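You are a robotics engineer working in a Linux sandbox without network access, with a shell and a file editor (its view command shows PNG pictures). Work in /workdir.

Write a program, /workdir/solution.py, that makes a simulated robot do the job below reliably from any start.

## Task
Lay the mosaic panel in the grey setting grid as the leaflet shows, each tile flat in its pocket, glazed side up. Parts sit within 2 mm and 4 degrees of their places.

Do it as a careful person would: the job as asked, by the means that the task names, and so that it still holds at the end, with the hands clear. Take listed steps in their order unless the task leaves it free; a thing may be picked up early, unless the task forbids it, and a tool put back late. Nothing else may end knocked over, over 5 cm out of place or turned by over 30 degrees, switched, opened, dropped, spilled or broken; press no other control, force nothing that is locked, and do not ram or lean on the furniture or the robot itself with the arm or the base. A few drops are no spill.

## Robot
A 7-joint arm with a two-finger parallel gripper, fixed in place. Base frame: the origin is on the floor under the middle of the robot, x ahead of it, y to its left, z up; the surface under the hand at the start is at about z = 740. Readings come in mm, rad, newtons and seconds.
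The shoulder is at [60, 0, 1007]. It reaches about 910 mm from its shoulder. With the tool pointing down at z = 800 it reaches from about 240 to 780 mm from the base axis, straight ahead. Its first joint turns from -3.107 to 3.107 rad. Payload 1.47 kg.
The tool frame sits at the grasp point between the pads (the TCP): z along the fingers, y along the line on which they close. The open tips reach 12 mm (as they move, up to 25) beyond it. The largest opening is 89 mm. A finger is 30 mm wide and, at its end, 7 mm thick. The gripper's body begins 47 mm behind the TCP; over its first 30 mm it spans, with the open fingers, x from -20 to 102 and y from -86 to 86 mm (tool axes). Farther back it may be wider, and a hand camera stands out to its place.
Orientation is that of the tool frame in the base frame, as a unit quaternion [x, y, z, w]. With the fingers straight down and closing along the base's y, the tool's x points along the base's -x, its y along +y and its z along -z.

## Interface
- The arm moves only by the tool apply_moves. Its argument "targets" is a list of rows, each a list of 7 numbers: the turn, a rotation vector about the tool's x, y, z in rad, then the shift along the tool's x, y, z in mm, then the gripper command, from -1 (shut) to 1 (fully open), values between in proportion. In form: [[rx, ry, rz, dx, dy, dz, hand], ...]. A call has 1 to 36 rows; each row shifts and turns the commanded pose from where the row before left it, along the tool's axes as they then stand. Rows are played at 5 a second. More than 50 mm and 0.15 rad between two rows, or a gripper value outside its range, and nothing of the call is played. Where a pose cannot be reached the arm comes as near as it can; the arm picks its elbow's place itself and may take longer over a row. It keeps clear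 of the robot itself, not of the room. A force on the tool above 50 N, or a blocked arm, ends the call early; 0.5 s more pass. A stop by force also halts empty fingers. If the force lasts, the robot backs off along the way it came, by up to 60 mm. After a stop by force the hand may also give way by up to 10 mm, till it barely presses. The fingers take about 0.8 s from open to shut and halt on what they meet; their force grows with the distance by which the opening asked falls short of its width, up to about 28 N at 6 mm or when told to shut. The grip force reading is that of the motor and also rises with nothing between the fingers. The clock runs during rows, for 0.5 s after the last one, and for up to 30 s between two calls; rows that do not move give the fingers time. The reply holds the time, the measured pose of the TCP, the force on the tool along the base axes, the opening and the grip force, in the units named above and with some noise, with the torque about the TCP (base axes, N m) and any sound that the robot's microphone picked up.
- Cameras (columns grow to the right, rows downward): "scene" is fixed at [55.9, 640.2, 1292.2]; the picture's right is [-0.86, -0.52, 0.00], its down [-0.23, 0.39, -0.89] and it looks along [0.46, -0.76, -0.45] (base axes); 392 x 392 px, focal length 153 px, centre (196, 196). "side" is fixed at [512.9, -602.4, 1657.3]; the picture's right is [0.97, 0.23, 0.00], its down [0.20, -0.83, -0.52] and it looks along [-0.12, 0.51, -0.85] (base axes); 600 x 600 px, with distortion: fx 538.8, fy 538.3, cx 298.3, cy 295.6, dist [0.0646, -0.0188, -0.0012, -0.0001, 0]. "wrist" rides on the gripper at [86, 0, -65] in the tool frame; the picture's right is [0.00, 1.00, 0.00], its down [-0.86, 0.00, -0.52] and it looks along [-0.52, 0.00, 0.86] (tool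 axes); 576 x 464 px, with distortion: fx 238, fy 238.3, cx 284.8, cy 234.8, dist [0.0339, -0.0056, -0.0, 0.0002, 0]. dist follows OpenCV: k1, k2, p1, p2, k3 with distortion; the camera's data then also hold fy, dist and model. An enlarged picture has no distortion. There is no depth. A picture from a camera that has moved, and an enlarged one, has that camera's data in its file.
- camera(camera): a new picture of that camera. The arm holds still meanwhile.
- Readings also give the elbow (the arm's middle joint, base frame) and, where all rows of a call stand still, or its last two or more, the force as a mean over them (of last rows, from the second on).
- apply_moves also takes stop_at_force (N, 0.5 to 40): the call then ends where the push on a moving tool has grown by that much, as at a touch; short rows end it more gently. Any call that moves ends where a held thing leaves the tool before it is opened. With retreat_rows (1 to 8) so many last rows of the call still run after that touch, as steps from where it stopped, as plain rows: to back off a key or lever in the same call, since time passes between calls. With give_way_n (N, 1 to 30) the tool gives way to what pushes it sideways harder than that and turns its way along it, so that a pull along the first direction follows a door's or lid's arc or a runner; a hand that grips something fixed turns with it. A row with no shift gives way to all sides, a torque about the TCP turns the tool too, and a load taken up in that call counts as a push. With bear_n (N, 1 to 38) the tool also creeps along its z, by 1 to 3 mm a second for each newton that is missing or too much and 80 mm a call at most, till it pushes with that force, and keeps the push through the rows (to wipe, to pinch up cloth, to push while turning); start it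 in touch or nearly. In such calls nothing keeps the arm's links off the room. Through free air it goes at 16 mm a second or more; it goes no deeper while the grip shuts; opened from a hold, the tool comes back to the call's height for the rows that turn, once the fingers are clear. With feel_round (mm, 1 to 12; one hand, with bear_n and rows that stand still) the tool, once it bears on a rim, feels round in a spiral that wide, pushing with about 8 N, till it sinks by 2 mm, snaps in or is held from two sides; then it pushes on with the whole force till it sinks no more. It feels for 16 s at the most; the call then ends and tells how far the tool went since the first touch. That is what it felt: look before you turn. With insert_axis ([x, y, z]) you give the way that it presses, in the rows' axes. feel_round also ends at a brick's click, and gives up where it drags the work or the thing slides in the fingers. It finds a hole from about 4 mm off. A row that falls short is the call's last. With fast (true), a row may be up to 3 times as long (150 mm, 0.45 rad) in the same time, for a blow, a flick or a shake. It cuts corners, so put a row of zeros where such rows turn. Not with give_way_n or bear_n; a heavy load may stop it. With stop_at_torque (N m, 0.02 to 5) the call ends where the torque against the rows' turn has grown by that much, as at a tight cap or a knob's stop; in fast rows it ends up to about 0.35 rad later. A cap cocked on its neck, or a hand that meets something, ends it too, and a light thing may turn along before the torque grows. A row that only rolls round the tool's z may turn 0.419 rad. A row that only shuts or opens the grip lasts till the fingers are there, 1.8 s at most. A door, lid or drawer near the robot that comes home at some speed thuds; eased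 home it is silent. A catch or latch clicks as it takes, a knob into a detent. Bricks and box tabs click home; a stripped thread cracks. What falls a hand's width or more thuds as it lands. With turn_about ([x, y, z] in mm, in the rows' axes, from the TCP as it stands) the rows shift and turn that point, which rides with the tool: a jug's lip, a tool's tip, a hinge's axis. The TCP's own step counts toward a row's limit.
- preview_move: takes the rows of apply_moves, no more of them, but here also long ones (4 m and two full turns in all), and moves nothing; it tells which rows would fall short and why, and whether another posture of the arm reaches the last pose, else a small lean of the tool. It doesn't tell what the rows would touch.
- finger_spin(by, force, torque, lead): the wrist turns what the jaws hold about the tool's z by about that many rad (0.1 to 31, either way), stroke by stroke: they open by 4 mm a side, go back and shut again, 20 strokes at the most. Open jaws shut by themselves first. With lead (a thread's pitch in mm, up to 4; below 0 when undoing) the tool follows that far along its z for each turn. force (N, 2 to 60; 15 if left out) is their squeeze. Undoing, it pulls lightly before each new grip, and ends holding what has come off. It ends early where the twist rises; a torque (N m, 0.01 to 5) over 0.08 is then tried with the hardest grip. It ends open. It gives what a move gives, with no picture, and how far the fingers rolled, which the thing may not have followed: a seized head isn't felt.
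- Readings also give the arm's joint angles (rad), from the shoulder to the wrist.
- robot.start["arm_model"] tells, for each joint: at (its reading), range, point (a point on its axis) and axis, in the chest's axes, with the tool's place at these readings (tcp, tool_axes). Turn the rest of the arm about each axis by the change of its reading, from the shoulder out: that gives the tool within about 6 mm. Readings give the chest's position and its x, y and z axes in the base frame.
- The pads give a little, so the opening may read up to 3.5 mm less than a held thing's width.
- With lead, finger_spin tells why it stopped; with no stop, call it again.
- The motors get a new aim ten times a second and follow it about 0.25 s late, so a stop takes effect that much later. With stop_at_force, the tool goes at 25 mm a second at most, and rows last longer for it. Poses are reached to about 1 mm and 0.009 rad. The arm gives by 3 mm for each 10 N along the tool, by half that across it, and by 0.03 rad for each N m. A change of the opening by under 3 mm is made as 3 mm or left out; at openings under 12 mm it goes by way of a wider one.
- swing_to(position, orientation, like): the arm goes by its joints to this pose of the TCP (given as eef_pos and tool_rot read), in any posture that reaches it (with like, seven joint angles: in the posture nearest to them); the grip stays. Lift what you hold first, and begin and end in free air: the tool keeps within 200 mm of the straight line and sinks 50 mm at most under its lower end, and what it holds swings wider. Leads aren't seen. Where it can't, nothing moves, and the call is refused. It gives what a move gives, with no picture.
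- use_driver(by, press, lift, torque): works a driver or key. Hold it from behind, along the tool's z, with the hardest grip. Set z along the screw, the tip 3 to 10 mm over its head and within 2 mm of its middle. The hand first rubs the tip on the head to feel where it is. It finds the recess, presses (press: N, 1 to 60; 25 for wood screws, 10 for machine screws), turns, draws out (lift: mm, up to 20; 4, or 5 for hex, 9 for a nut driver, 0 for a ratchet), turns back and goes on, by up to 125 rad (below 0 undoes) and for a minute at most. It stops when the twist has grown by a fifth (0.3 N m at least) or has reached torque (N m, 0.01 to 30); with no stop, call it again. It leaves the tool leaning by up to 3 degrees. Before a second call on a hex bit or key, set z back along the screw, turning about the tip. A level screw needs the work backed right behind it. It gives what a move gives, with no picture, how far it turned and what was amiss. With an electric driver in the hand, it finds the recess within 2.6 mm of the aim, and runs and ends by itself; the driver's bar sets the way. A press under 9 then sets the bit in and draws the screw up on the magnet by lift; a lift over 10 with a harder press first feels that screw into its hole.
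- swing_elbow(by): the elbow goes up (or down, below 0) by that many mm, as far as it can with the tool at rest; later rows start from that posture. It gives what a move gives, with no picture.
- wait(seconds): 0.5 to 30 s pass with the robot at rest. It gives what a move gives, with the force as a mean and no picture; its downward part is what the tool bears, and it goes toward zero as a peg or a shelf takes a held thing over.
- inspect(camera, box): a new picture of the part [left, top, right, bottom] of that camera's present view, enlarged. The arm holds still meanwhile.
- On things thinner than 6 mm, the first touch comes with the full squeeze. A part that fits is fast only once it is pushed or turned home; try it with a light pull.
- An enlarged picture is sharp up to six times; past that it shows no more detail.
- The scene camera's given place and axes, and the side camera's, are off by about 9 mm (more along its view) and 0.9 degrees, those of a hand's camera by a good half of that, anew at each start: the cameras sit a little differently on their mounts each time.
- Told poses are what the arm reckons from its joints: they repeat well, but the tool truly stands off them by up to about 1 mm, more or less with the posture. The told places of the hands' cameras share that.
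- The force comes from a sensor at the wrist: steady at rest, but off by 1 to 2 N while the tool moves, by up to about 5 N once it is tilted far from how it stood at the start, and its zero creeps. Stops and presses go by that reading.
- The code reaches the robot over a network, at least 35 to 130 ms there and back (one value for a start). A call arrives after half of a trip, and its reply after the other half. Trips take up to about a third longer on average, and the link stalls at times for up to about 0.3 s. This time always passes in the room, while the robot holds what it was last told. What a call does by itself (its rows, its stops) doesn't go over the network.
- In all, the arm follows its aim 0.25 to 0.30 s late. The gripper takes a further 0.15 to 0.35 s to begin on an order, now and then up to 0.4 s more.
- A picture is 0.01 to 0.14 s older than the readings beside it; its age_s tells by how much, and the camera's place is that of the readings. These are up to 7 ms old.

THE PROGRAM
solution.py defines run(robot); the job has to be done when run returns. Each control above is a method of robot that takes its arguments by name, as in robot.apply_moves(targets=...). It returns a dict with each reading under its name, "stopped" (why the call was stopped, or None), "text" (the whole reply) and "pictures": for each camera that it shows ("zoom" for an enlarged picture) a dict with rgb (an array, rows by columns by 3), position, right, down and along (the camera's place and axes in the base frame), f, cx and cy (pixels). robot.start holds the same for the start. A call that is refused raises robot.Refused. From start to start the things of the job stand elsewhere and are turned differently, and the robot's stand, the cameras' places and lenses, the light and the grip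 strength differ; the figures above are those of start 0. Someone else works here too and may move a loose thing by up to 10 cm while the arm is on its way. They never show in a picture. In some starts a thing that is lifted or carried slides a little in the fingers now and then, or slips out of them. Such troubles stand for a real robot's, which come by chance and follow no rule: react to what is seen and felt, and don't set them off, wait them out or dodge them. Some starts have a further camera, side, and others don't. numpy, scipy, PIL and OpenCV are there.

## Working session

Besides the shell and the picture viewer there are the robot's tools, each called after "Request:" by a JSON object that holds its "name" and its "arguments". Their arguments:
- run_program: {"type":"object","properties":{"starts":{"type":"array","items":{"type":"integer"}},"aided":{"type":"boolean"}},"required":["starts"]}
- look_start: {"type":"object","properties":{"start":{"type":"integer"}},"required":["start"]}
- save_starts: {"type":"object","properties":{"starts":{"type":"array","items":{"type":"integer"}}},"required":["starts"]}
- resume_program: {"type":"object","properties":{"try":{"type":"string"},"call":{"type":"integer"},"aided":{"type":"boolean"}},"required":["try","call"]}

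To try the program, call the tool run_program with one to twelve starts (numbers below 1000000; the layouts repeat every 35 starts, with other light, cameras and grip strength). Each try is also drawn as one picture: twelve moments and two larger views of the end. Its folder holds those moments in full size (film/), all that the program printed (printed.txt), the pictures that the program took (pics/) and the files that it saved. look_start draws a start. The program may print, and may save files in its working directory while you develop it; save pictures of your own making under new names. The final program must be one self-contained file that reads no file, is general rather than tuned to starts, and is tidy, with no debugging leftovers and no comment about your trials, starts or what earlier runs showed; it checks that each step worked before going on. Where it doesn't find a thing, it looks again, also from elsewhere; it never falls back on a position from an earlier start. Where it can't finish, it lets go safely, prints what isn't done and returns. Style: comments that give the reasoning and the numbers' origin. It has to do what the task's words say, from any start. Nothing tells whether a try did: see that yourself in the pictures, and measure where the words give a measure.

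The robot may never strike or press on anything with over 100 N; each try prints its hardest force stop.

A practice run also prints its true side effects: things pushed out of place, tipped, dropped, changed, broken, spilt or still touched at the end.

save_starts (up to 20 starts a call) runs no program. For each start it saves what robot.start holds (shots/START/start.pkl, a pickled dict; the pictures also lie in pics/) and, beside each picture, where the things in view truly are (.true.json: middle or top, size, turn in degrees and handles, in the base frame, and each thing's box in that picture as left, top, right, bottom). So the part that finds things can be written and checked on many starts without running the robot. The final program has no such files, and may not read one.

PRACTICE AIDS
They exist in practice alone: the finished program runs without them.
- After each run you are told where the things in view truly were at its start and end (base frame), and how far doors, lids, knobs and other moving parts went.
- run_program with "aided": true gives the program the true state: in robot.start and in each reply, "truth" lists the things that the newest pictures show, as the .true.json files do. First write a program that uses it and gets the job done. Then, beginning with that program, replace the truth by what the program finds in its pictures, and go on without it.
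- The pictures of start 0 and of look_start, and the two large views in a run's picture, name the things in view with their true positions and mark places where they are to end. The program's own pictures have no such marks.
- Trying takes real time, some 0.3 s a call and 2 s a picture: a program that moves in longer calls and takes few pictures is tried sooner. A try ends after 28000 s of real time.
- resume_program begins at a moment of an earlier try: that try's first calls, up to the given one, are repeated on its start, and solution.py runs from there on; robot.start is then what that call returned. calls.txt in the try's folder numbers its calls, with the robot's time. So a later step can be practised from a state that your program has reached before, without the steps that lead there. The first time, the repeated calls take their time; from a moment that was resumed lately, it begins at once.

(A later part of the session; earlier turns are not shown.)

View /workdir/dev/a.png

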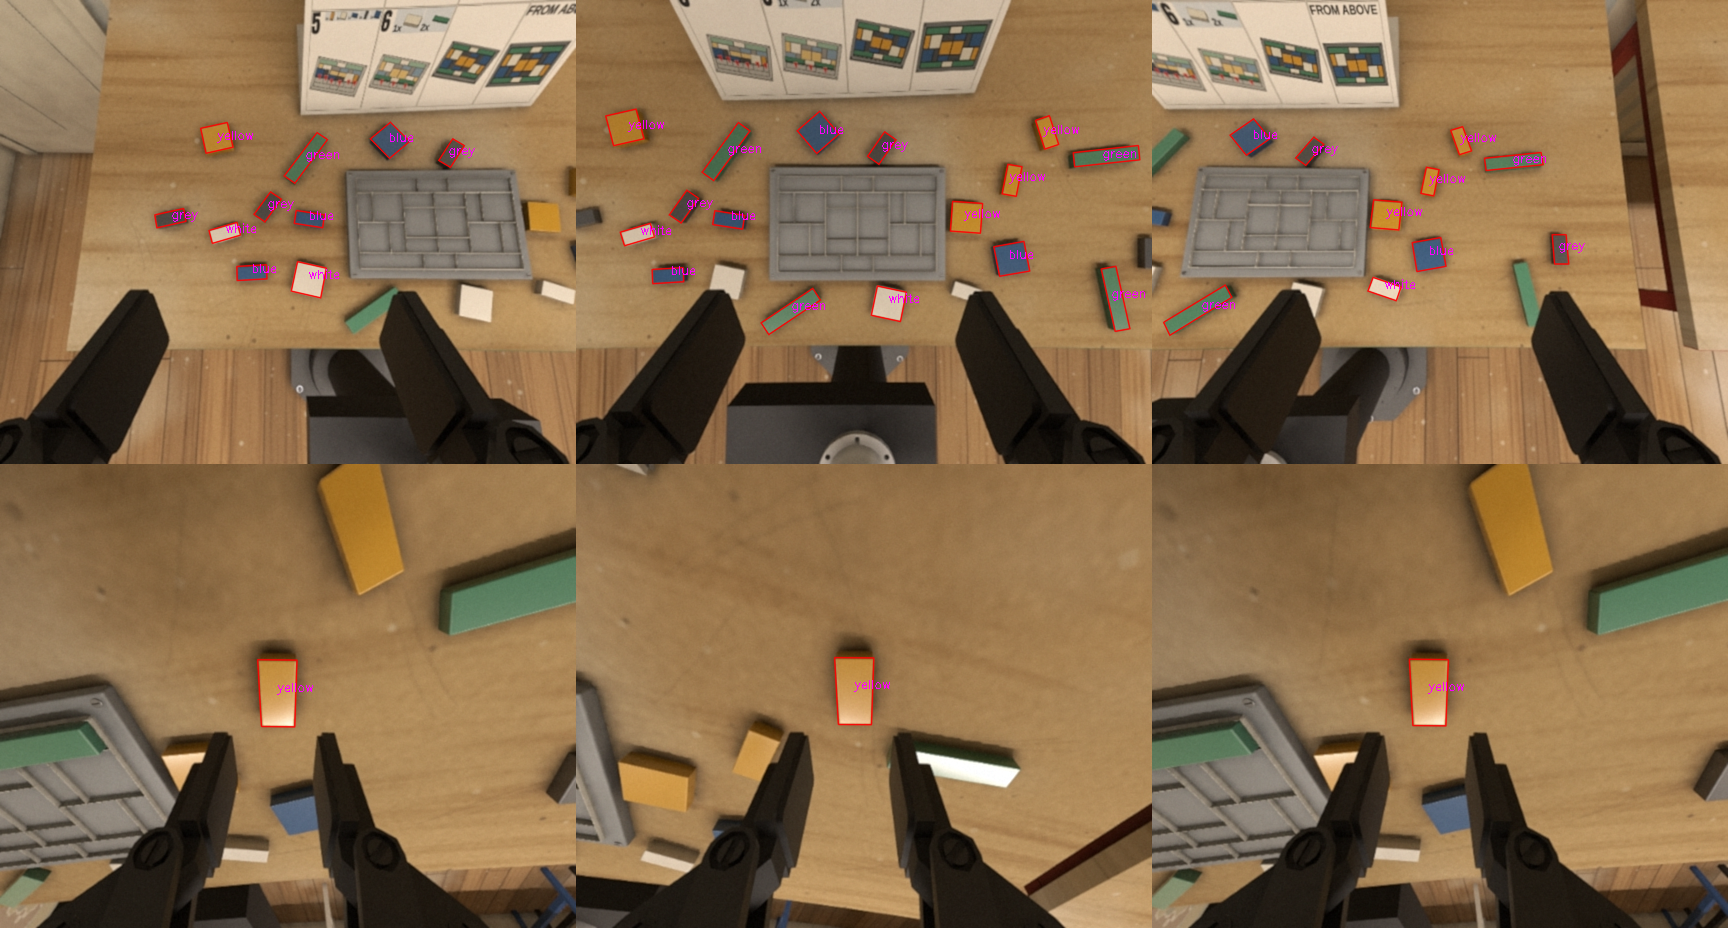

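```bash
cd /workdir && ls dev runs && cat dev/build.sh && cat dev/p1_base.py
```

```text
dev:
a.png
b.png
base.py
build.sh
cam.py
col.py
core.py
lib.py
m2.py
mont.py
ov.py
p1_base.py
p2_see.py
p3_arm.py
p4_job.py
p9_dev.py
replay.py
ribs.py
s0.png
s18.png
s27.png
s9.png
show.py
t1.py
t2.py
t3.py
t4.py
t5.py
t6.py
t7.py
w0.png
w18.png
w27.png
w9.png

runs:
003_start7
004_start7
005_start7
006_start0
006_start16
006_start23
006_start27
007_start0
008_start0
009_start0
010_start0
010_start16
#!/bin/sh
cd /workdir
cat dev/p1_base.py dev/p2_see.py dev/p3_arm.py dev/p4_job.py > dev/lib.py
if [ "$1" = final ]; then cp dev/lib.py solution.py; else cat dev/lib.py dev/p9_dev.py $1 > solution.py; fi
python3 -m py_compile solution.py && wc -l dev/lib.py
"""Lay the mosaic panel in its setting grid, in the leaflet's order.

Only the wrist camera is used.  Its mount is calibrated on the grid's ribs, the
table is surveyed from above, and each tile is then looked at before the grasp,
in the hand over its pocket, and once more after it has been let go.

The joints between laid tiles are 3 mm and a finger is 7 mm thick, so a tile is
pinched by its top 4 mm only and let go with the fingertips just over its
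neighbours; the tapered ribs guide it down the rest of the way.  Tiles that are
out of reach or too near the plate are first slid clear under a fingertip.

Lengths are in mm, angles in rad, forces in N, all in the robot's base frame.
"""
import itertools
import math
from collections import Counter, namedtuple

import cv2
import numpy as np
from scipy.ndimage import gaussian_filter1d, maximum_filter, maximum_filter1d
from scipy.optimize import least_squares
from scipy.spatial.transform import Rotation

# ------------------------------------------------------------------ the work

# The leaflet's steps 2 to 6 (step 1 is the empty grid), as (colour, column, row,
# columns, rows) in its view from above: row 0 is the farthest from the robot.
STEPS = (
    (("green", 0, 0, 4, 1), ("white", 4, 0, 2, 1), ("green", 6, 0, 4, 1)),
    (("yellow", 0, 1, 1, 2), ("white", 1, 1, 2, 2), ("grey", 3, 1, 2, 1),
     ("blue", 5, 1, 2, 1), ("grey", 7, 1, 1, 2), ("blue", 8, 1, 2, 2)),
    (("yellow", 3, 2, 2, 2), ("yellow", 5, 2, 2, 2)),
    (("blue", 0, 3, 2, 2), ("grey", 2, 3, 1, 2), ("blue", 3, 4, 2, 1),
     ("grey", 5, 4, 2, 1), ("white", 7, 3, 2, 2), ("yellow", 9, 3, 1, 2)),
    (("green", 0, 5, 4, 1), ("white", 4, 5, 2, 1), ("green", 6, 5, 4, 1)),
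)
COLUMNS, ROWS = 10, 6

# Sizes of the parts, measured by touch and in close pictures.
TABLE_Z = 740.0
PITCH, JOINT, THICK = 26.0, 3.0, 12.0   # tiles are 23, 49 or 101 long
EDGE_RADIUS = 1.4                       # rounding of a tile's edges
PLATE_HALF = (143.0, 91.0, 6.0)         # the plate is as thick as a tile
RIB_HEIGHT = 4.5                        # ribs taper from 2 mm to 0.5 mm at the top
BOARD_WIDTH, BOARD_HEIGHT, BOARD_SLOPE = 434.0, 310.0, math.radians(60)   # the leaflet
TOP_Z = TABLE_Z + THICK                 # top of a loose tile, and floor of a pocket

# ------------------------------------------------------------------ the robot

SHOULDER = np.array([60.0, 0.0, 1007.0])
# From the arm model: shoulder to wrist is 649 when stretched (some is kept in hand),
# and the wrist lies 247 behind the TCP and 76 off the tool's axis.
ARM_LENGTH, WRIST_BACK, WRIST_ASIDE = 642.0, 247.0, 76.0
UPRIGHT_REACH = 700.0       # 649 + 76 from the shoulder's axis, less room to correct
NEAREST_REACH = 190.0       # the tool points down from 240 off the base's axis
MAX_ROLL = 2.6              # the last joint ends 3.05 either side of "camera outward"
FULL_OPENING = 88.8
FINGER_HALF_WIDTH, FINGER_THICK = 15.0, 8.5     # 7 at the very end, thicker above
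# How far the tips stand beyond the TCP at each opening, found by touching the table.
TIP_OPENINGS = (0.0, 24.0, 36.0, 49.0, 58.0, 70.0, 89.0)
TIP_LENGTHS = (24.4, 25.4, 24.7, 23.1, 21.4, 18.5, 12.3)

GRIP_DEPTH = 9.0            # just under the rib height: let go at the mouth of the pocket
LOOK_Z = 830.0              # TCP height of the empty hand: a tile shows clear of the fingers
CARRY_Z = 806.0             # a carried tile clears laid ones by 10, and has little to fall
TOUCH_FORCE = 3.0           # above the 1 to 2 N error of the moving sensor
BUMP_FORCE = 6.0            # ends a descent that should meet nothing

UP = np.array([0.0, 0.0, 1.0])
HAND_DOWN = np.diag([1.0, -1.0, -1.0])  # the tool's axes, fingers down and camera ahead


class Trouble(Exception):
    """Something without which the job can't go on."""


# ------------------------------------------------------------------ geometry

def wrap(angle, period=2 * math.pi):
    return (angle + period / 2) % period - period / 2


def rot_z(angle):
    c, s = math.cos(angle), math.sin(angle)
    return np.array([[c, -s, 0.0], [s, c, 0.0], [0.0, 0.0, 1.0]])


def rot(vector):
    return Rotation.from_rotvec(vector).as_matrix()


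def heading(angle):
    return np.array([math.cos(angle), math.sin(angle), 0.0])


def at_height(p, z):
    return np.array([p[0], p[1], z])


def gap(p, q):
    """Distance in plan."""
    return math.hypot(p[0] - q[0], p[1] - q[1])


def azimuth(p):
    return math.atan2(p[1] - SHOULDER[1], p[0] - SHOULDER[0])


def tip_length(opening):
    return float(np.interp(opening, TIP_OPENINGS, TIP_LENGTHS))


class Pose(namedtuple("Pose", "p yaw lean", defaults=(0.0,))):
    """A tool pose: yaw is the bearing of the camera's side, lean tips the fingers that way."""

    @classmethod
    def of(cls, p, axes):
        return cls(p, math.atan2(axes[0, 1], -axes[1, 1]), math.atan2(axes[2, 0], -axes[2, 2]))

    @property
    def axes(self):
        return rot_z(self.yaw) @ rot([0.0, -self.lean, 0.0]) @ HAND_DOWN

    @property
    def roll(self):
        """Yaw counted from straight outward, which is what the last joint has to supply."""
        return wrap(self.yaw - azimuth(self.p))

    def at(self, z):
        return self._replace(p=at_height(self.p, z))

    def drawn_in(self):
        """Upright, and at a distance from the robot where it can turn and lean any way."""
        reach = np.clip(gap(self.p, SHOULDER), 280.0, 580.0)
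        return Pose(at_height(SHOULDER + reach * heading(azimuth(self.p)), self.p[2]), self.yaw)

    def through(self, way, stride):
        """Poses along straight lines through the way's, never turning through the last joint's stop."""
        poses, last = [], self
        for goal in way:
            turn = azimuth(goal.p) + goal.roll - azimuth(last.p) - last.roll
            count = max(1, math.ceil(np.linalg.norm(goal.p - last.p) / stride),
                        math.ceil(math.hypot(turn, goal.lean - last.lean) / 0.13))    # rows turn 0.15 at most
            poses += [Pose(last.p + share * (goal.p - last.p), last.yaw + share * turn,
                           last.lean + share * (goal.lean - last.lean))
                      for share in np.arange(1, count + 1) / count]
            last = goal
        return poses

    def fingertip(self, opening=0.0):
        """The middle of the fingers' lowest edge."""
        edge = -FINGER_HALF_WIDTH * np.sign(self.lean)
        return self.p + self.axes @ (edge, 0.0, tip_length(opening))

    @classmethod
    def touching(cls, point, yaw, lean):
        """The pose that has the shut fingers' lowest edge on a point."""
        return cls(point - cls(np.zeros(3), yaw, lean).fingertip(), yaw, lean)

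    def within_arm_length(self):
        z = self.axes[:, 2]
        d = self.p - WRIST_BACK * z - SHOULDER
        return math.hypot(d @ z, np.linalg.norm(d - z * (d @ z)) - WRIST_ASIDE) < ARM_LENGTH


class Box:
    """A block with its middle p, axes R and half sizes."""

    def __init__(self, p, R, half):
        self.p, self.R, self.half = np.array(p, float), R, np.array(half, float)

    @property
    def yaw(self):
        return math.atan2(self.R[1, 0], self.R[0, 0])

    @property
    def tilt(self):
        return math.acos(min(1.0, abs(self.R[2, 2])))

    @property
    def top(self):
        return self.p[2] + self.half[2]

    def world(self, local):
        return np.asarray(local) @ self.R.T + self.p

    def local(self, world):
        return (np.asarray(world) - self.p) @ self.R

    def corners(self):
        return self.world(np.array(list(itertools.product((-1, 1), repeat=3))) * self.half)

    def outline(self):
        """Points round the footprint, under 8 mm apart so that no tile fits between."""
        a, b = self.half[:2]
        xs, ys = np.linspace(-a, a, int(a / 4) + 2), np.linspace(-b, b, int(b / 4) + 2)
        return self.world([(x, s * b, 0) for x in xs for s in (-1, 1)]
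                          + [(s * a, y, 0) for y in ys for s in (-1, 1)])

    def distance(self, points):
        """Signed distance in plan from the footprint."""
        d = np.abs(((points - self.p) @ rot_z(self.yaw))[..., :2]) - self.half[:2]
        return np.linalg.norm(np.maximum(d, 0), axis=-1) + np.minimum(d.max(-1), 0)

    def clearance(self, other):
        """Room between two footprints; below 0 where they overlap."""
        return min(self.distance(other.outline()).min(), other.distance(self.corners()).min(),
                   other.distance(self.p))

    def hides(self, eye, points):
        """Which points lie behind or in this block, seen from the eye."""
        origin, ray = self.local(eye), (points - eye) @ self.R + 1e-9
        a, b = (-self.half - origin) / ray, (self.half - origin) / ray
        enter, leave = np.minimum(a, b).max(-1), np.maximum(a, b).min(-1)
        return (enter < leave) & (enter < 1) & (leave > 0)


class Tile(Box):
    """A tile, with its length along its own x."""

    def __init__(self, colour, size, p, R):
        super().__init__(p, R, (size[0] / 2, size[1] / 2, THICK / 2))
        self.colour, self.size = colour, tuple(size)
        self.shade = math.inf       # darkest it has looked: glare only ever brightens
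        self.seen_in = None         # the newest view that showed it
        self.setbacks = 0

    @property
    def kind(self):
        return self.colour, self.size

    @property
    def symmetry(self):
        return math.pi / 2 if self.size[0] == self.size[1] else math.pi

    def placed(self, p, R=None):
        return Tile(self.colour, self.size, p, self.R if R is None else R)


class Pocket:
    def __init__(self, colour, column, row, columns, rows):
        self.colour, self.cells = colour, (column, row, columns, rows)
        self.size = (max(columns, rows) * PITCH - JOINT, min(columns, rows) * PITCH - JOINT)
        self.kind = (colour, self.size)
        self.middle = np.array([(column + columns / 2 - COLUMNS / 2) * PITCH,
                                (ROWS / 2 - row - rows / 2) * PITCH, THICK / 2])
        self.turn = math.pi / 2 if rows > columns else 0.0

    def __str__(self):
        return "the %s %.0f x %.0f tile at column %d, row %d" % (
            self.colour, *self.size, self.cells[0] + 1, self.cells[1] + 1)

    def tile(self, grid):
        """The tile as it should end up."""
        return Tile(self.colour, self.size, grid.world(self.middle), rot_z(grid.yaw + self.turn))


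POCKETS = [Pocket(*entry) for step in STEPS for entry in step]
SIZES = {p.colour: sorted({q.size for q in POCKETS if q.colour == p.colour}) for p in POCKETS}


def grid_at(x, y, z, yaw):
    """The plate, with its origin on the pockets' floor, x to the right and y away."""
    return Box((x, y, z), rot_z(yaw), PLATE_HALF)


def rib_pieces():
    """Middles (at the top) and normals of the ribs, cut into lengths of one pitch."""
    pieces = set()
    for pocket in POCKETS:
        column, row, columns, rows = pocket.cells
        pieces |= {(column + i + 0.5, r, 0, 1) for i in range(columns) for r in (row, row + rows)}
        pieces |= {(c, row + j + 0.5, 1, 0) for j in range(rows) for c in (column, column + columns)}
    a = np.array(sorted(pieces))
    middles = np.c_[(a[:, 0] - COLUMNS / 2) * PITCH, (ROWS / 2 - a[:, 1]) * PITCH,
                    np.full(len(a), RIB_HEIGHT)]
    return middles, np.c_[a[:, 2:], np.zeros(len(a))]


RIB_MIDDLES, RIB_NORMALS = rib_pieces()


class Board:
    """The leaflet: a board that rises away from its lower edge, with a prop behind it."""

    def __init__(self, foot, yaw):
        self.foot, self.R = at_height(foot, TABLE_Z), rot_z(yaw)

    def corners(self):
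        back, top = BOARD_HEIGHT * math.cos(BOARD_SLOPE), BOARD_HEIGHT * math.sin(BOARD_SLOPE)
        local = [(s * BOARD_WIDTH / 2, y, z) for s in (-1, 1) for y, z in ((0, 0), (back, top), (back, 0))]
        return np.array(local) @ self.R.T + self.foot

    def distance(self, points):
        """Distance from the board and all that lies behind it."""
        q = (points - self.foot) @ self.R
        d = np.stack([np.abs(q[..., 0]) - BOARD_WIDTH / 2,
                      q[..., 2] * math.cos(BOARD_SLOPE) - q[..., 1] * math.sin(BOARD_SLOPE),
                      q[..., 2] - BOARD_HEIGHT * math.sin(BOARD_SLOPE)], -1)
        return np.hypot(np.maximum(d[..., 0], 0), np.maximum(d[..., 1:].max(-1), 0)) \
            + np.minimum(d.max(-1), 0)

    def hand_clearance(self, pose, opening):
        """Room round the hand, taken as balls (x, y, z, radius in the tool's frame)."""
        y = opening / 2
        balls = np.array([(0, s * (y + dy), z, r) for s in (-1, 1)
                          for dy, z, r in ((3, 15, 17), (10, -15, 22), (15, -55, 27))]
                         + [(0, 0, -z, 55) for z in (90, 140, 190, 240, 290)]
                         + [(-48, 0, -95, 32), (86, 0, -66, 26)], float)
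        return (self.distance(balls[:, :3] @ pose.axes.T + pose.p) - balls[:, 3]).min()

    def in_front(self, pose):
        """The pose drawn back to where the hand (110 in radius) can turn freely."""
        depth = (pose.p - self.foot) @ self.R[:, 1] + 125.0
        return pose._replace(p=pose.p - max(depth, 0.0) * self.R[:, 1])
```

```bash
cd /workdir && cat dev/p2_see.py
```

```text
# ------------------------------------------------------------------ pictures

class View:
    """A wrist picture, its camera corrected by the mount's error (shift, turn)."""

    def __init__(self, picture, mount, fingers=()):
        # Logarithms make shading additive: red/green, blue/green and brightness.
        log = np.log(np.asarray(picture["rgb"], np.float32) + 8)
        self.colour = np.stack([log[..., 0] - log[..., 1], log[..., 2] - log[..., 1], log[..., 1]], -1)
        self.K = np.array([[picture["f"], 0, picture["cx"]],
                           [0, picture.get("fy", picture["f"]), picture["cy"]], [0, 0, 1.0]])
        self.dist = np.array(picture.get("dist", np.zeros(5)), float)
        axes = np.array([picture["right"], picture["down"], picture["along"]], float).T
        self.told = np.array(picture["position"], float), Rotation.from_matrix(axes).as_matrix()
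        self.fingers = list(fingers)
        self.set_mount(mount)

    def set_mount(self, mount):
        p, R = self.told
        self.p, self.R = p + R @ mount[:3], R @ rot(mount[3:])

    def project(self, points):
        q = (points - self.p) @ self.R
        x, y = (q[..., i] / np.maximum(q[..., 2], 1e-3) for i in (0, 1))
        r2 = np.minimum(x * x + y * y, 4.0)     # the lens model folds back far outside the picture
        k1, k2, p1, p2, k3 = self.dist
        gain = 1 + r2 * (k1 + r2 * (k2 + r2 * k3))
        u = x * gain + 2 * p1 * x * y + p2 * (r2 + 2 * x * x)
        v = y * gain + p1 * (r2 + 2 * y * y) + 2 * p2 * x * y
        return np.stack([self.K[0, 0] * u + self.K[0, 2], self.K[1, 1] * v + self.K[1, 2]], -1)

    def on_plane(self, pixels, z):
        flat = cv2.undistortPoints(np.array(pixels, float).reshape(-1, 1, 2), self.K, self.dist)
        rays = np.c_[flat.reshape(-1, 2), np.ones(len(flat))] @ self.R.T
        return self.p + rays * ((z - self.p[2]) / np.minimum(rays[:, 2], -1e-3))[:, None]

    def sees(self, points, blocks=()):
        uv = self.project(points)
        height, width = self.colour.shape[:2]
        seen = (uv > 2).all(-1) & (uv[..., 0] < width - 3) & (uv[..., 1] < height - 3)
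        for block in (*self.fingers, *blocks):
            seen &= ~block.hides(self.p, points)
        return seen

    def sample(self, pixels, image=None):
        image = self.colour if image is None else image
        # remap wants a picture-shaped list, each side under 32768.
        flat = np.clip(pixels, -1e4, 1e4).reshape(-1, 2)
        padded = np.zeros((-(-len(flat) // 512) * 512, 2), np.float32)
        padded[:len(flat)] = flat
        out = cv2.remap(image, padded.reshape(-1, 512, 2), None, cv2.INTER_LINEAR,
                        borderMode=cv2.BORDER_REPLICATE)
        return out.reshape(len(padded), -1)[:len(flat)].reshape(*pixels.shape[:-1], *image.shape[2:])

    def cover(self, mask, corners):
        """Clears the outline of a convex body from a mask."""
        between = np.linspace(0, 1, 5)[:, None, None, None]     # the lens bends straight edges
        points = (corners[:, None] * between + corners[None] * (1 - between)).reshape(-1, 3)
        points = points[(points - self.p) @ self.R[:, 2] > 10]
        if len(points) > 2:
            cv2.fillConvexPoly(mask, cv2.convexHull(self.project(points).round().astype(np.int32)), 0)


def plan_points(middle, yaw, xs, ys):
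    x, y = np.meshgrid(xs, ys)
    return np.stack([x, y, np.zeros_like(x)], -1) @ rot_z(yaw).T + middle


def peak(values, i):
    """Where between samples the top at index i lies, by a parabola."""
    bend = values[i - 1] - 2 * values[i] + values[i + 1]
    return i + (0.5 * (values[i - 1] - values[i + 1]) / bend if bend < 0 else 0.0)


# ------------------------------------------------------------------ finding the grid

def find_plate(view):
    """The plate to within some mm, and its colour, which serves as the neutral grey."""
    step = 2.5
    axis = np.arange(-700, 700, step)
    points = plan_points(at_height(view.p, TOP_Z), 0.0, axis, axis)
    seen = view.sees(points)
    colour = cv2.GaussianBlur(view.sample(view.project(points)), (0, 0), 1.0)
    red, blue, light = np.moveaxis(colour, -1, 0)
    wood = seen & (red > 0.08) & (red < 0.36) & (blue > -0.62) & (blue < -0.2) & (light > 4.3)
    if wood.sum() < 1000:
        return None
    # Against the wood the plate is 0.19 less red, 0.33 bluer and about as bright.
    off = np.abs(colour - np.median(colour[wood], 0) - (-0.19, 0.35, 0.05))
    for brightness_range in (0.25, 0.4):
        mask = (seen & (off < (0.12, 0.14, brightness_range)).all(-1)).astype(np.uint8)
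        mask = cv2.morphologyEx(mask, cv2.MORPH_CLOSE, np.ones((3, 3), np.uint8))
        # Opening by 55 mm takes off tiles that touch it.
        mask = cv2.morphologyEx(mask, cv2.MORPH_OPEN, cv2.getStructuringElement(cv2.MORPH_ELLIPSE, (23, 23)))
        for contour in cv2.findContours(mask, cv2.RETR_EXTERNAL, cv2.CHAIN_APPROX_SIMPLE)[0]:
            (x, y), (long, short), degrees = cv2.minAreaRect(contour)
            if long < short:
                long, short, degrees = short, long, degrees + 90
            misfit = np.abs(np.array([long, short]) * step - 2 * np.array(PLATE_HALF[:2])).max()
            if misfit < 25 and cv2.contourArea(contour) > 0.85 * long * short:
                middle = points[0, 0] + (x * step, y * step, 0)
                right = azimuth(middle) - math.pi / 2
                grid = grid_at(*middle, right + wrap(math.radians(degrees) - right, math.pi))
                return grid, np.median(colour[seen & (grid.distance(points) < -15)], 0)
    return None


def rib_marks(view, grid, span, blocks=()):
    """Rows (piece, u, v, weight): the bright line along each rib's top, sought within span."""
    step, pad = 0.1, 30
    offsets = np.arange(-span - pad * step, span + (pad + 0.5) * step, step)
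    middles, normals = grid.world(RIB_MIDDLES), RIB_NORMALS @ grid.R.T
    lines = middles[:, None] + np.cross(normals, UP)[:, None] * np.linspace(-9, 9, 13)[:, None]
    seen = view.sees(lines + 0.8 * normals[:, None], blocks) & view.sees(lines - 0.8 * normals[:, None], blocks)
    marks = []
    for i in np.flatnonzero(seen.sum(1) >= 6):
        points = lines[i, seen[i]][:, None] + offsets[:, None] * normals[i]
        profile = np.median(view.sample(view.project(points))[..., 2], 0)
        scale = np.linalg.norm(view.project(middles[i] + normals[i]) - view.project(middles[i]))
        blur = max(0.6 / scale, 0.12) / step
        fine = gaussian_filter1d(profile, blur)
        ridge = fine - gaussian_filter1d(profile, 3 * blur) + 0.3 * (fine - np.median(profile))
        k = pad + int(np.argmax(ridge[pad:-pad]))
        if ridge[k] > 0.04 and pad < k < len(offsets) - pad - 1:
            pixel = view.project(middles[i] + normals[i] * (offsets[0] + peak(ridge, k) * step))
            marks.append((i, *pixel, 1 / math.hypot(0.08, 0.35 / scale)))   # 0.08 mm and 0.35 px
    return np.array(marks).reshape(-1, 4)


def rib_errors(view, marks, grid):
    """How far each mark lies off its rib, in units of its expected error."""
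    if not len(marks):
        return np.zeros(0)
    i = marks[:, 0].astype(int)
    found = grid.local(view.on_plane(marks[:, 1:3], grid.p[2] + RIB_HEIGHT))
    return ((found - RIB_MIDDLES[i]) * RIB_NORMALS[i]).sum(1) * marks[:, 3]


def soften(errors):
    """Errors whose squares add up to Cauchy's loss, so that stray marks count for little."""
    return np.sign(errors) * np.sqrt(np.log1p(errors ** 2))


def calibrate(views, grid):
    """The camera's mount error and the grid's place that together explain all the views.

    The grid's height stays as given.  Each view may shift by itself as well, since
    the told poses are off by up to 1 mm, differently in each posture.
    """
    def unpack(x):
        for view, shift in zip(views, x[9:].reshape(-1, 3)):
            view.set_mount(x[:6])
            view.p = view.p + shift
        return grid_at(x[6], x[7], grid.p[2], x[8])

    def residuals(x, marks, slack):
        found = unpack(x)
        errors = np.concatenate([rib_errors(v, m, found) for v, m in zip(views, marks)])
        return np.r_[soften(errors / slack), x[:3] / 8, x[3:6] / 0.015, x[9:] / 0.15]

    x = np.r_[np.zeros(6), grid.p[:2], grid.yaw, np.zeros(3 * len(views))]
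    scale = np.r_[1, 1, 1, 0.005, 0.005, 0.005, 1, 1, 0.005, np.ones(3 * len(views))]
    for span, slack in ((11, 10), (11, 4), (3, 2), (1.5, 1)):
        marks = [rib_marks(view, unpack(x), span) for view in views]
        x = least_squares(residuals, x, x_scale=scale, args=(marks, slack), max_nfev=40).x
    found = unpack(x)
    errors = [np.abs(rib_errors(v, m, found)) for v, m in zip(views, marks)]
    if min(len(e) for e in errors) < 8 or max(np.median(e) for e in errors) > 1.5:
        return None
    return x[:6], found


def refit_grid(view, grid, blocks):
    """The grid as this very view has it, which takes out the posture's error."""
    marks = rib_marks(view, grid, 1.6, blocks)

    def moved(x):
        # Turned about the camera's foot, so that the prior on the shift holds where we look.
        pivot = at_height(view.p, grid.p[2])
        return grid_at(*(pivot + rot_z(x[3]) @ (grid.p - pivot) + x[:3]), grid.yaw + x[3])

    spread = np.array([0.5, 0.5, 0.3, 0.002])
    x = np.zeros(4)
    for slack in (4, 1.5):
        x = least_squares(lambda x: np.r_[soften(rib_errors(view, marks, moved(x)) / slack), x / spread],
                          x, x_scale=spread).x
    return moved(x)


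def find_board(views, grid, neutral):
    """The leaflet, by the white margin along its lower edge beyond the grid."""
    step = 3.0
    xs, ys = np.arange(-520, 520, step), np.arange(90, 480, step)
    across, band, cap = int(BOARD_WIDTH / step), 4, 8
    best = (0.5, None)
    for turn in np.radians(np.arange(-30, 30.1, 1.5)):
        points = plan_points(at_height(grid.p, TABLE_Z + 3), grid.yaw + turn, xs, ys)
        votes, count = 0.0, 1e-3
        for view in views:
            red, blue, light = np.moveaxis(view.sample(view.project(points)) - neutral, -1, 0)
            seen = view.sees(points)
            votes = votes + (seen & (red < 0.11) & (blue > -0.17) & (light > -0.15))
            count = count + seen
        paper = (votes / count).astype(np.float32)
        edge, ends = cv2.blur(paper, (across, band)), cv2.blur(paper, (cap, band))
        reach = (across + cap) // 2
        score = edge - np.roll(edge, band, 0) - 0.2 * (np.roll(ends, reach, 1) + np.roll(ends, -reach, 1))
        row, column = np.unravel_index(np.argmax(score[band:-band]), score[band:-band].shape)
        if score[row + band, column] > best[0]:
            best = (score[row + band, column], Board(points[row + band // 2, column], grid.yaw + turn))
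    return best[1]


# ------------------------------------------------------------------ finding tiles

Edges = namedtuple("Edges", "offsets strength worth jacobian scale weight blur line")


def edge_pieces(view, tile, sunk):
    """The tile's edges as the view shows them, in 10 mm pieces of 5 points in the tile's frame.

    Each comes with its outward direction, its weight, its blur and the plain width
    behind it (both in pixels), and the number of its line.  A sunk tile stands
    in a pocket, whose ribs hide its lower edges.
    """
    eye, unit = tile.local(view.p), np.eye(3)
    pixels_per_mm = view.K[0, 0] / np.linalg.norm(eye)
    for number, (axis, sign) in enumerate(itertools.product((0, 1), (-1, 1))):
        along, side = unit[1 - axis], sign * unit[axis]
        upper, lower = ((side + face) * (tile.half - EDGE_RADIUS) for face in (UP, -UP))
        ray = (eye - upper) * (1 - along)
        ray /= np.linalg.norm(ray)
        outward = np.cross(along, ray) * np.sign(np.cross(along, UP) @ side)
        crease = upper + (side + UP) * EDGE_RADIUS / math.sqrt(2)
        flank = (ray @ side) * THICK * pixels_per_mm        # width of the side face
        top = 9 * pixels_per_mm * ray[2]
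        # The gleam on a crease wanders by 0.7 mm with the light, and a side face
        # under 4 pixels wide shows as a single edge somewhere within it.
        if flank <= 0:
            lines = [(upper + outward * EDGE_RADIUS, 1.0, 0.0, top)]
        elif sunk:
            lines = [(crease, 1.0, 0.7 * pixels_per_mm, top)]
        elif flank < 4:
            lines = [((upper + lower) / 2 + outward * EDGE_RADIUS, 1.0, flank / 2, top)]
        else:
            lines = [(crease, 0.6, 0.7 * pixels_per_mm, top),
                     (lower + outward * EDGE_RADIUS, 1.0, 0.0, 0.6 * flank)]
        length = tile.half[1 - axis] - 2.5
        count = max(2, round(length / 5))
        for (n, (point, *rest)), k in itertools.product(enumerate(lines), range(count)):
            stations = ((k + np.linspace(0.1, 0.9, 5)) / count * 2 - 1) * length
            yield point + stations[:, None] * along, outward, *rest, 2 * number + n


def tile_edges(view, tile, span, blocks, sunk):
    """What the picture holds across each visible piece of the tile's edges, within span (mm)."""
    pieces = [np.array(column) for column in zip(*edge_pieces(view, tile, sunk))]
    keep = view.sees(tile.world(pieces[0]), blocks).all(1)
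    if not keep.any():
        return None
    local, outward, weight, blur, plain, line = (column[keep] for column in pieces)
    pixels, middle, unit = view.project(tile.world(local)), local[:, 2], np.eye(3)
    tangent = pixels[:, -1] - pixels[:, 0]
    normal = tangent[:, ::-1] * (1, -1) / np.linalg.norm(tangent, axis=1)[:, None]

    def drift(motion):
        return ((view.project(tile.world(middle + 1e-3 * motion)) - pixels[:, 2]) * normal).sum(1) / 1e-3

    normal *= np.sign(drift(outward))[:, None]
    jacobian = np.stack([drift(e) for e in unit] + [drift(np.cross(e, middle)) for e in unit], -1)
    scale = np.linalg.norm(jacobian[:, :3], axis=1)
    steps = int(2 * (span * scale.max() + 6))
    offsets = np.arange(-steps - int(2 * plain.max()), steps + 1) * 0.5
    profile = view.sample(pixels[:, :, None] + offsets[:, None] * normal[:, None, None]).mean(1)
    # Hue counts for more than brightness, which shadows and ribs change too.  Taking off
    # the coarse slope leaves sharp steps only, not shadows and glare; the factor gives their height.
    fine, coarse = (np.linalg.norm(gaussian_filter1d(profile * (1.5, 1.5, 1.0), sigma, axis=1, order=1), axis=-1)
                    for sigma in (2.0, 8.0))
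    strength = 6.7 * np.maximum(fine - coarse, 0)
    # A tile's faces are plain, so its edge is the first one from within: an edge with another
    # behind it (past the 1.3 mm of the gleaming bevel) is a rib's or a neighbour's.
    worth = strength / (strength + 0.2)
    for row, near, far in zip(worth, (2 * (1.3 * scale + 2 + blur)).astype(int), (2 * plain).astype(int)):
        if far > near:
            behind = maximum_filter1d(row, far - near, origin=(far - near - 1) // 2)
            row[near:] -= 0.8 * np.maximum(behind[:-near] - 0.15, 0)
    return Edges(offsets, strength, worth, jacobian, scale, weight, blur, line)


def fit_tile(views, guess, search, spread, blocks=(), sunk=False):
    """Fits the tile's edges to the pictures; gives the tile and the share of its outline found.

    The six freedoms are shifts along and turns about the tile's own axes.  Those
    in search ({freedom: (range, step)}) are first tried all through; spread holds the
    standard deviation to be expected of each.
    """
    spread = np.array(spread, float)

    def shifted(x):
        return guess.placed(guess.world(x[:3]), guess.R @ rot(x[3:]))

    def edges(x, span):
        found = (tile_edges(view, shifted(x), span, blocks, sunk) for view in views)
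        return [e for e in found if e is not None]

    ranges = [search.get(k, (0, 1)) for k in range(6)]
    tries = np.array(list(itertools.product(*(np.arange(-r, r + s / 2, s) for r, s in ranges))))
    score = -0.01 * ((tries / spread) ** 2).sum(1)
    coarse = edges(np.zeros(6), sum(r * (1 if k < 3 else guess.half.max()) for k, (r, _) in enumerate(ranges)))
    for e in coarse:
        # Every line counts alike, or a strip's long sides would outvote its ends.
        weight = e.weight / np.bincount(e.line)[e.line]
        worth = maximum_filter1d(e.worth, 3, axis=1)
        index = np.clip(np.rint((tries @ e.jacobian.T - e.offsets[0]) * 2), 0, len(e.offsets) - 1).astype(int)
        score += worth[np.arange(len(worth)), index] @ weight / weight.sum() / len(coarse)
    x = tries[np.argmax(score)]

    share = 0.0
    for window in (1.2, 0.9, 0.7):
        rows = []
        for e in edges(x, window):
            for strength, worth, jacobian, scale, weight, blur, line in zip(*e[1:]):
                reach = max(window * scale, 1.6) + blur
                tops = np.flatnonzero((strength[1:-1] > strength[:-2]) & (strength[1:-1] >= strength[2:])) + 1
                tops = tops[(np.abs(e.offsets[tops]) <= reach) & (worth[tops] > 0.15)]
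                offset, trust = 0.0, 0.0
                if len(tops):
                    k = tops[np.argmax(worth[tops] * np.exp(-0.5 * (e.offsets[tops] / reach) ** 2))]
                    offset, trust = e.offsets[0] + 0.5 * peak(strength, k), min(1.0, worth[k] / 0.4)
                sigma = math.hypot(0.3 * scale, 0.35, blur)     # 0.3 mm of rounded edge, 0.35 px
                rows.append((*(jacobian / sigma), offset / sigma, trust, weight, line))
        if len(rows) < 4:
            return shifted(x), 0.0
        rows = np.array(rows)
        A, b, trust, weight, line = rows[:, :6], *rows[:, 6:].T
        change = np.zeros(6)
        for _ in range(6):
            w = trust * weight ** 2 / (1 + ((b - A @ change) / 1.5) ** 2)
            change = np.linalg.solve(A.T @ (A * w[:, None]) + np.diag(spread ** -2),
                                     A.T @ (w * b) - x / spread ** 2)
        x = x + change
        # A side counts by the better of its two lines: shadow may swallow the other.
        good = trust * (np.abs(b - A @ change) < 2.5)
        share = float(np.mean([max(good[line == n].mean() for n in set(line) if n // 2 == side)
                               for side in set(line // 2)]))
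    return shifted(x), share


def colour_masks(colour):
    """Which colours (counted from the plate's grey) could be each glaze.

    The limits lie between the wood (0.18, -0.32, 0) and the glazes: white (0.04, -0.05, 0.37),
    grey (0.03, 0, -0.48), green (-0.39, -0.24, -0.05), blue (-0.33, 0.32, -0.36), yellow
    (0.28, -0.92, 0.06).
    """
    red, blue, light = np.moveaxis(colour, -1, 0)
    plain = (np.abs(red) < 0.13) & (blue > -0.19) & (blue < 0.12)
    return {"yellow": (blue < -0.55) & (red > 0.05),
            "green": (red < -0.13) & (blue < -0.03),
            "blue": (red < -0.1) & (blue > 0.11),
            "white": plain & (light > 0.12),
            "grey": plain & (light < -0.2) & (light > -1.1)}


def is_wood(colour):
    red, blue, light = np.moveaxis(colour, -1, 0)
    return (red > 0.08) & (blue > -0.5) & (blue < -0.19) & (light < 0.35)


def colours_at(view, points, neutral):
    return view.sample(view.project(points))[view.sees(points)] - neutral


def top_spots(tile):
    """45 points spread over the tile's top."""
    xs, ys = np.linspace(-1, 1, 9) * (tile.half[0] - 4), np.linspace(-1, 1, 5) * (tile.half[1] - 4)
    return tile.world(plan_points(UP * THICK / 2, 0.0, xs, ys).reshape(-1, 3))


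def read_glaze(view, tile, neutral):
    """The name and brightness of the top's colour where it glares least."""
    colours = colours_at(view, top_spots(tile), neutral)
    if len(colours) < 15:
        return None, math.inf
    colour = np.median(colours[np.argsort(colours[:, 2])[:len(colours) // 2]], 0)
    # Shadow that darkens the wood around darkens the tile too, and would turn white to grey.
    around = colours_at(view, Box(at_height(tile.p, TABLE_Z), tile.R, tile.half + 18).outline(), neutral)
    if is_wood(around).sum() > 12:
        colour[2] -= min(np.median(around[is_wood(around), 2]), 0.0)
    names = [name for name, fits in colour_masks(colour).items() if fits and tile.size in SIZES[name]]
    return (names[0], float(colour[2])) if names else (None, math.inf)


def looks_bare(view, tile, neutral):
    """Whether the view shows the table's wood where the tile was."""
    colours = colours_at(view, top_spots(tile), neutral)
    return len(colours) > 30 and is_wood(colours).mean() > 0.7


def blob_tiles(view, mask):
    """The tiles that each patch of a mask could be."""
    mask = cv2.morphologyEx(mask.astype(np.uint8), cv2.MORPH_OPEN, np.ones((4, 4), np.uint8))
    for contour in cv2.findContours(mask, cv2.RETR_EXTERNAL, cv2.CHAIN_APPROX_NONE)[0]:
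        outline = view.on_plane(contour, TOP_Z)[:, :2].astype(np.float32)
        middle, (long, short), degrees = cv2.minAreaRect(outline)
        if long < short:
            long, short, degrees = short, long, degrees + 90
        # A side face adds up to 12 to a patch, so 23 and 49 wide may both fit.
        for size in sorted({pocket.size for pocket in POCKETS}):
            if (-14 < long - size[0] < 24 and -9 < short - size[1] < 22
                    and cv2.contourArea(outline) > 0.55 * long * short):
                yield Tile(None, size, at_height(middle, TABLE_Z + THICK / 2), rot_z(math.radians(degrees)))


def find_tiles(view, grid, board, neutral, known):
    """The tiles lying flat on the table, sought at patches of colour and where they are known."""
    colour = cv2.GaussianBlur(view.colour, (0, 0), 0.8) - neutral
    table = (colour[..., 2] > -1.1).astype(np.uint8)
    view.cover(table, Box(grid.p - UP * THICK / 2, grid.R, grid.half + (1, 1, 0)).corners())
    view.cover(table, Box(grid.p + UP * THICK / 2, grid.R, grid.half - (13, 13, 0)).corners())
    view.cover(table, board.corners())
    # A glaring tile has no one colour, but still isn't wood.
    not_wood = (colour[..., 0] < 0.08) | (colour[..., 1] < -0.5) | (colour[..., 2] > 0.35)
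    guesses = [tile.placed(at_height(tile.p, TABLE_Z + THICK / 2), rot_z(tile.yaw)) for tile in known]
    for mask in (*colour_masks(colour).values(), not_wood):
        guesses += blob_tiles(view, mask & (table > 0))
    # Beyond 56 degrees from straight down a top is too foreshortened to trust.
    fits = [fit_tile([view], guess, {0: (8, 1), 1: (8, 1), 5: (0.21, 0.03)}, (6, 6, 0.3, 0.002, 0.002, 0.15))
            for guess in guesses
            if gap(guess.p, view.p) < 1.5 * (view.p[2] - TOP_Z) and view.sees(guess.p)]
    # Larger tiles go first, as glare can make part of one look like a smaller one.
    found = []
    for tile, share in sorted(fits, key=lambda fit: -fit[1] * sum(fit[0].size)):
        if (share > 0.82 and view.sees(tile.outline() + UP * THICK / 2).mean() > 0.85
                and all(tile.clearance(other) > -4 for other in (grid, *found))):
            tile.colour, tile.shade = read_glaze(view, tile, neutral)
            found.append(tile)
    return found


def find_stray(view, kind, place, known, neutral):
    """A tile of this kind lying anyhow within 130 mm of a place, and none of the known ones."""
    colour, size = kind
    # Its glaze counts for it, unless a known tile explains that; anything else counts against.
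    glaze = colour_masks(cv2.GaussianBlur(view.colour, (0, 0), 0.8) - neutral)[colour]
    unexplained = np.ones(glaze.shape, np.uint8)
    for tile in known:
        if tile.colour == colour:
            view.cover(unexplained, Box(tile.p, tile.R, tile.half + 1).corners())
    evidence = np.where(glaze, unexplained, -0.5).astype(np.float32)
    step, axis, spots = 1.5, np.arange(-130, 130, 1.5), []
    for yaw in np.arange(0, math.pi, math.pi / 36):
        points = plan_points(at_height(place, TOP_Z + RIB_HEIGHT + THICK), yaw, axis, axis)
        plan = view.sample(view.project(points), evidence) * view.sees(points)
        score = cv2.blur(plan, (int(size[0] / step), int(size[1] / step)), borderType=cv2.BORDER_CONSTANT)
        tops = (score == maximum_filter(score, 15)) & (score > 0.2)
        spots += [(value, Tile(colour, size, point - UP * THICK / 2, rot_z(yaw)))
                  for value, point in zip(score[tops], points[tops])]
    # Shadows pass for grey, but have no sharp outline.
    tried, best = [], (1.0, None)
    for value, guess in sorted(spots, key=lambda spot: -spot[0]):
        if len(tried) < 8 and all(gap(guess.p, other.p) > 10 for other in tried):
            tried.append(guess)
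            tile, share = fit_tile([view], guess, {0: (5, 1), 1: (5, 1), 2: (12, 4), 5: (0.12, 0.03)},
                                   (4, 4, 6, 0.15, 0.15, 0.1))
            if value + share > best[0]:
                best = (value + share, tile)
    return best[1]
```

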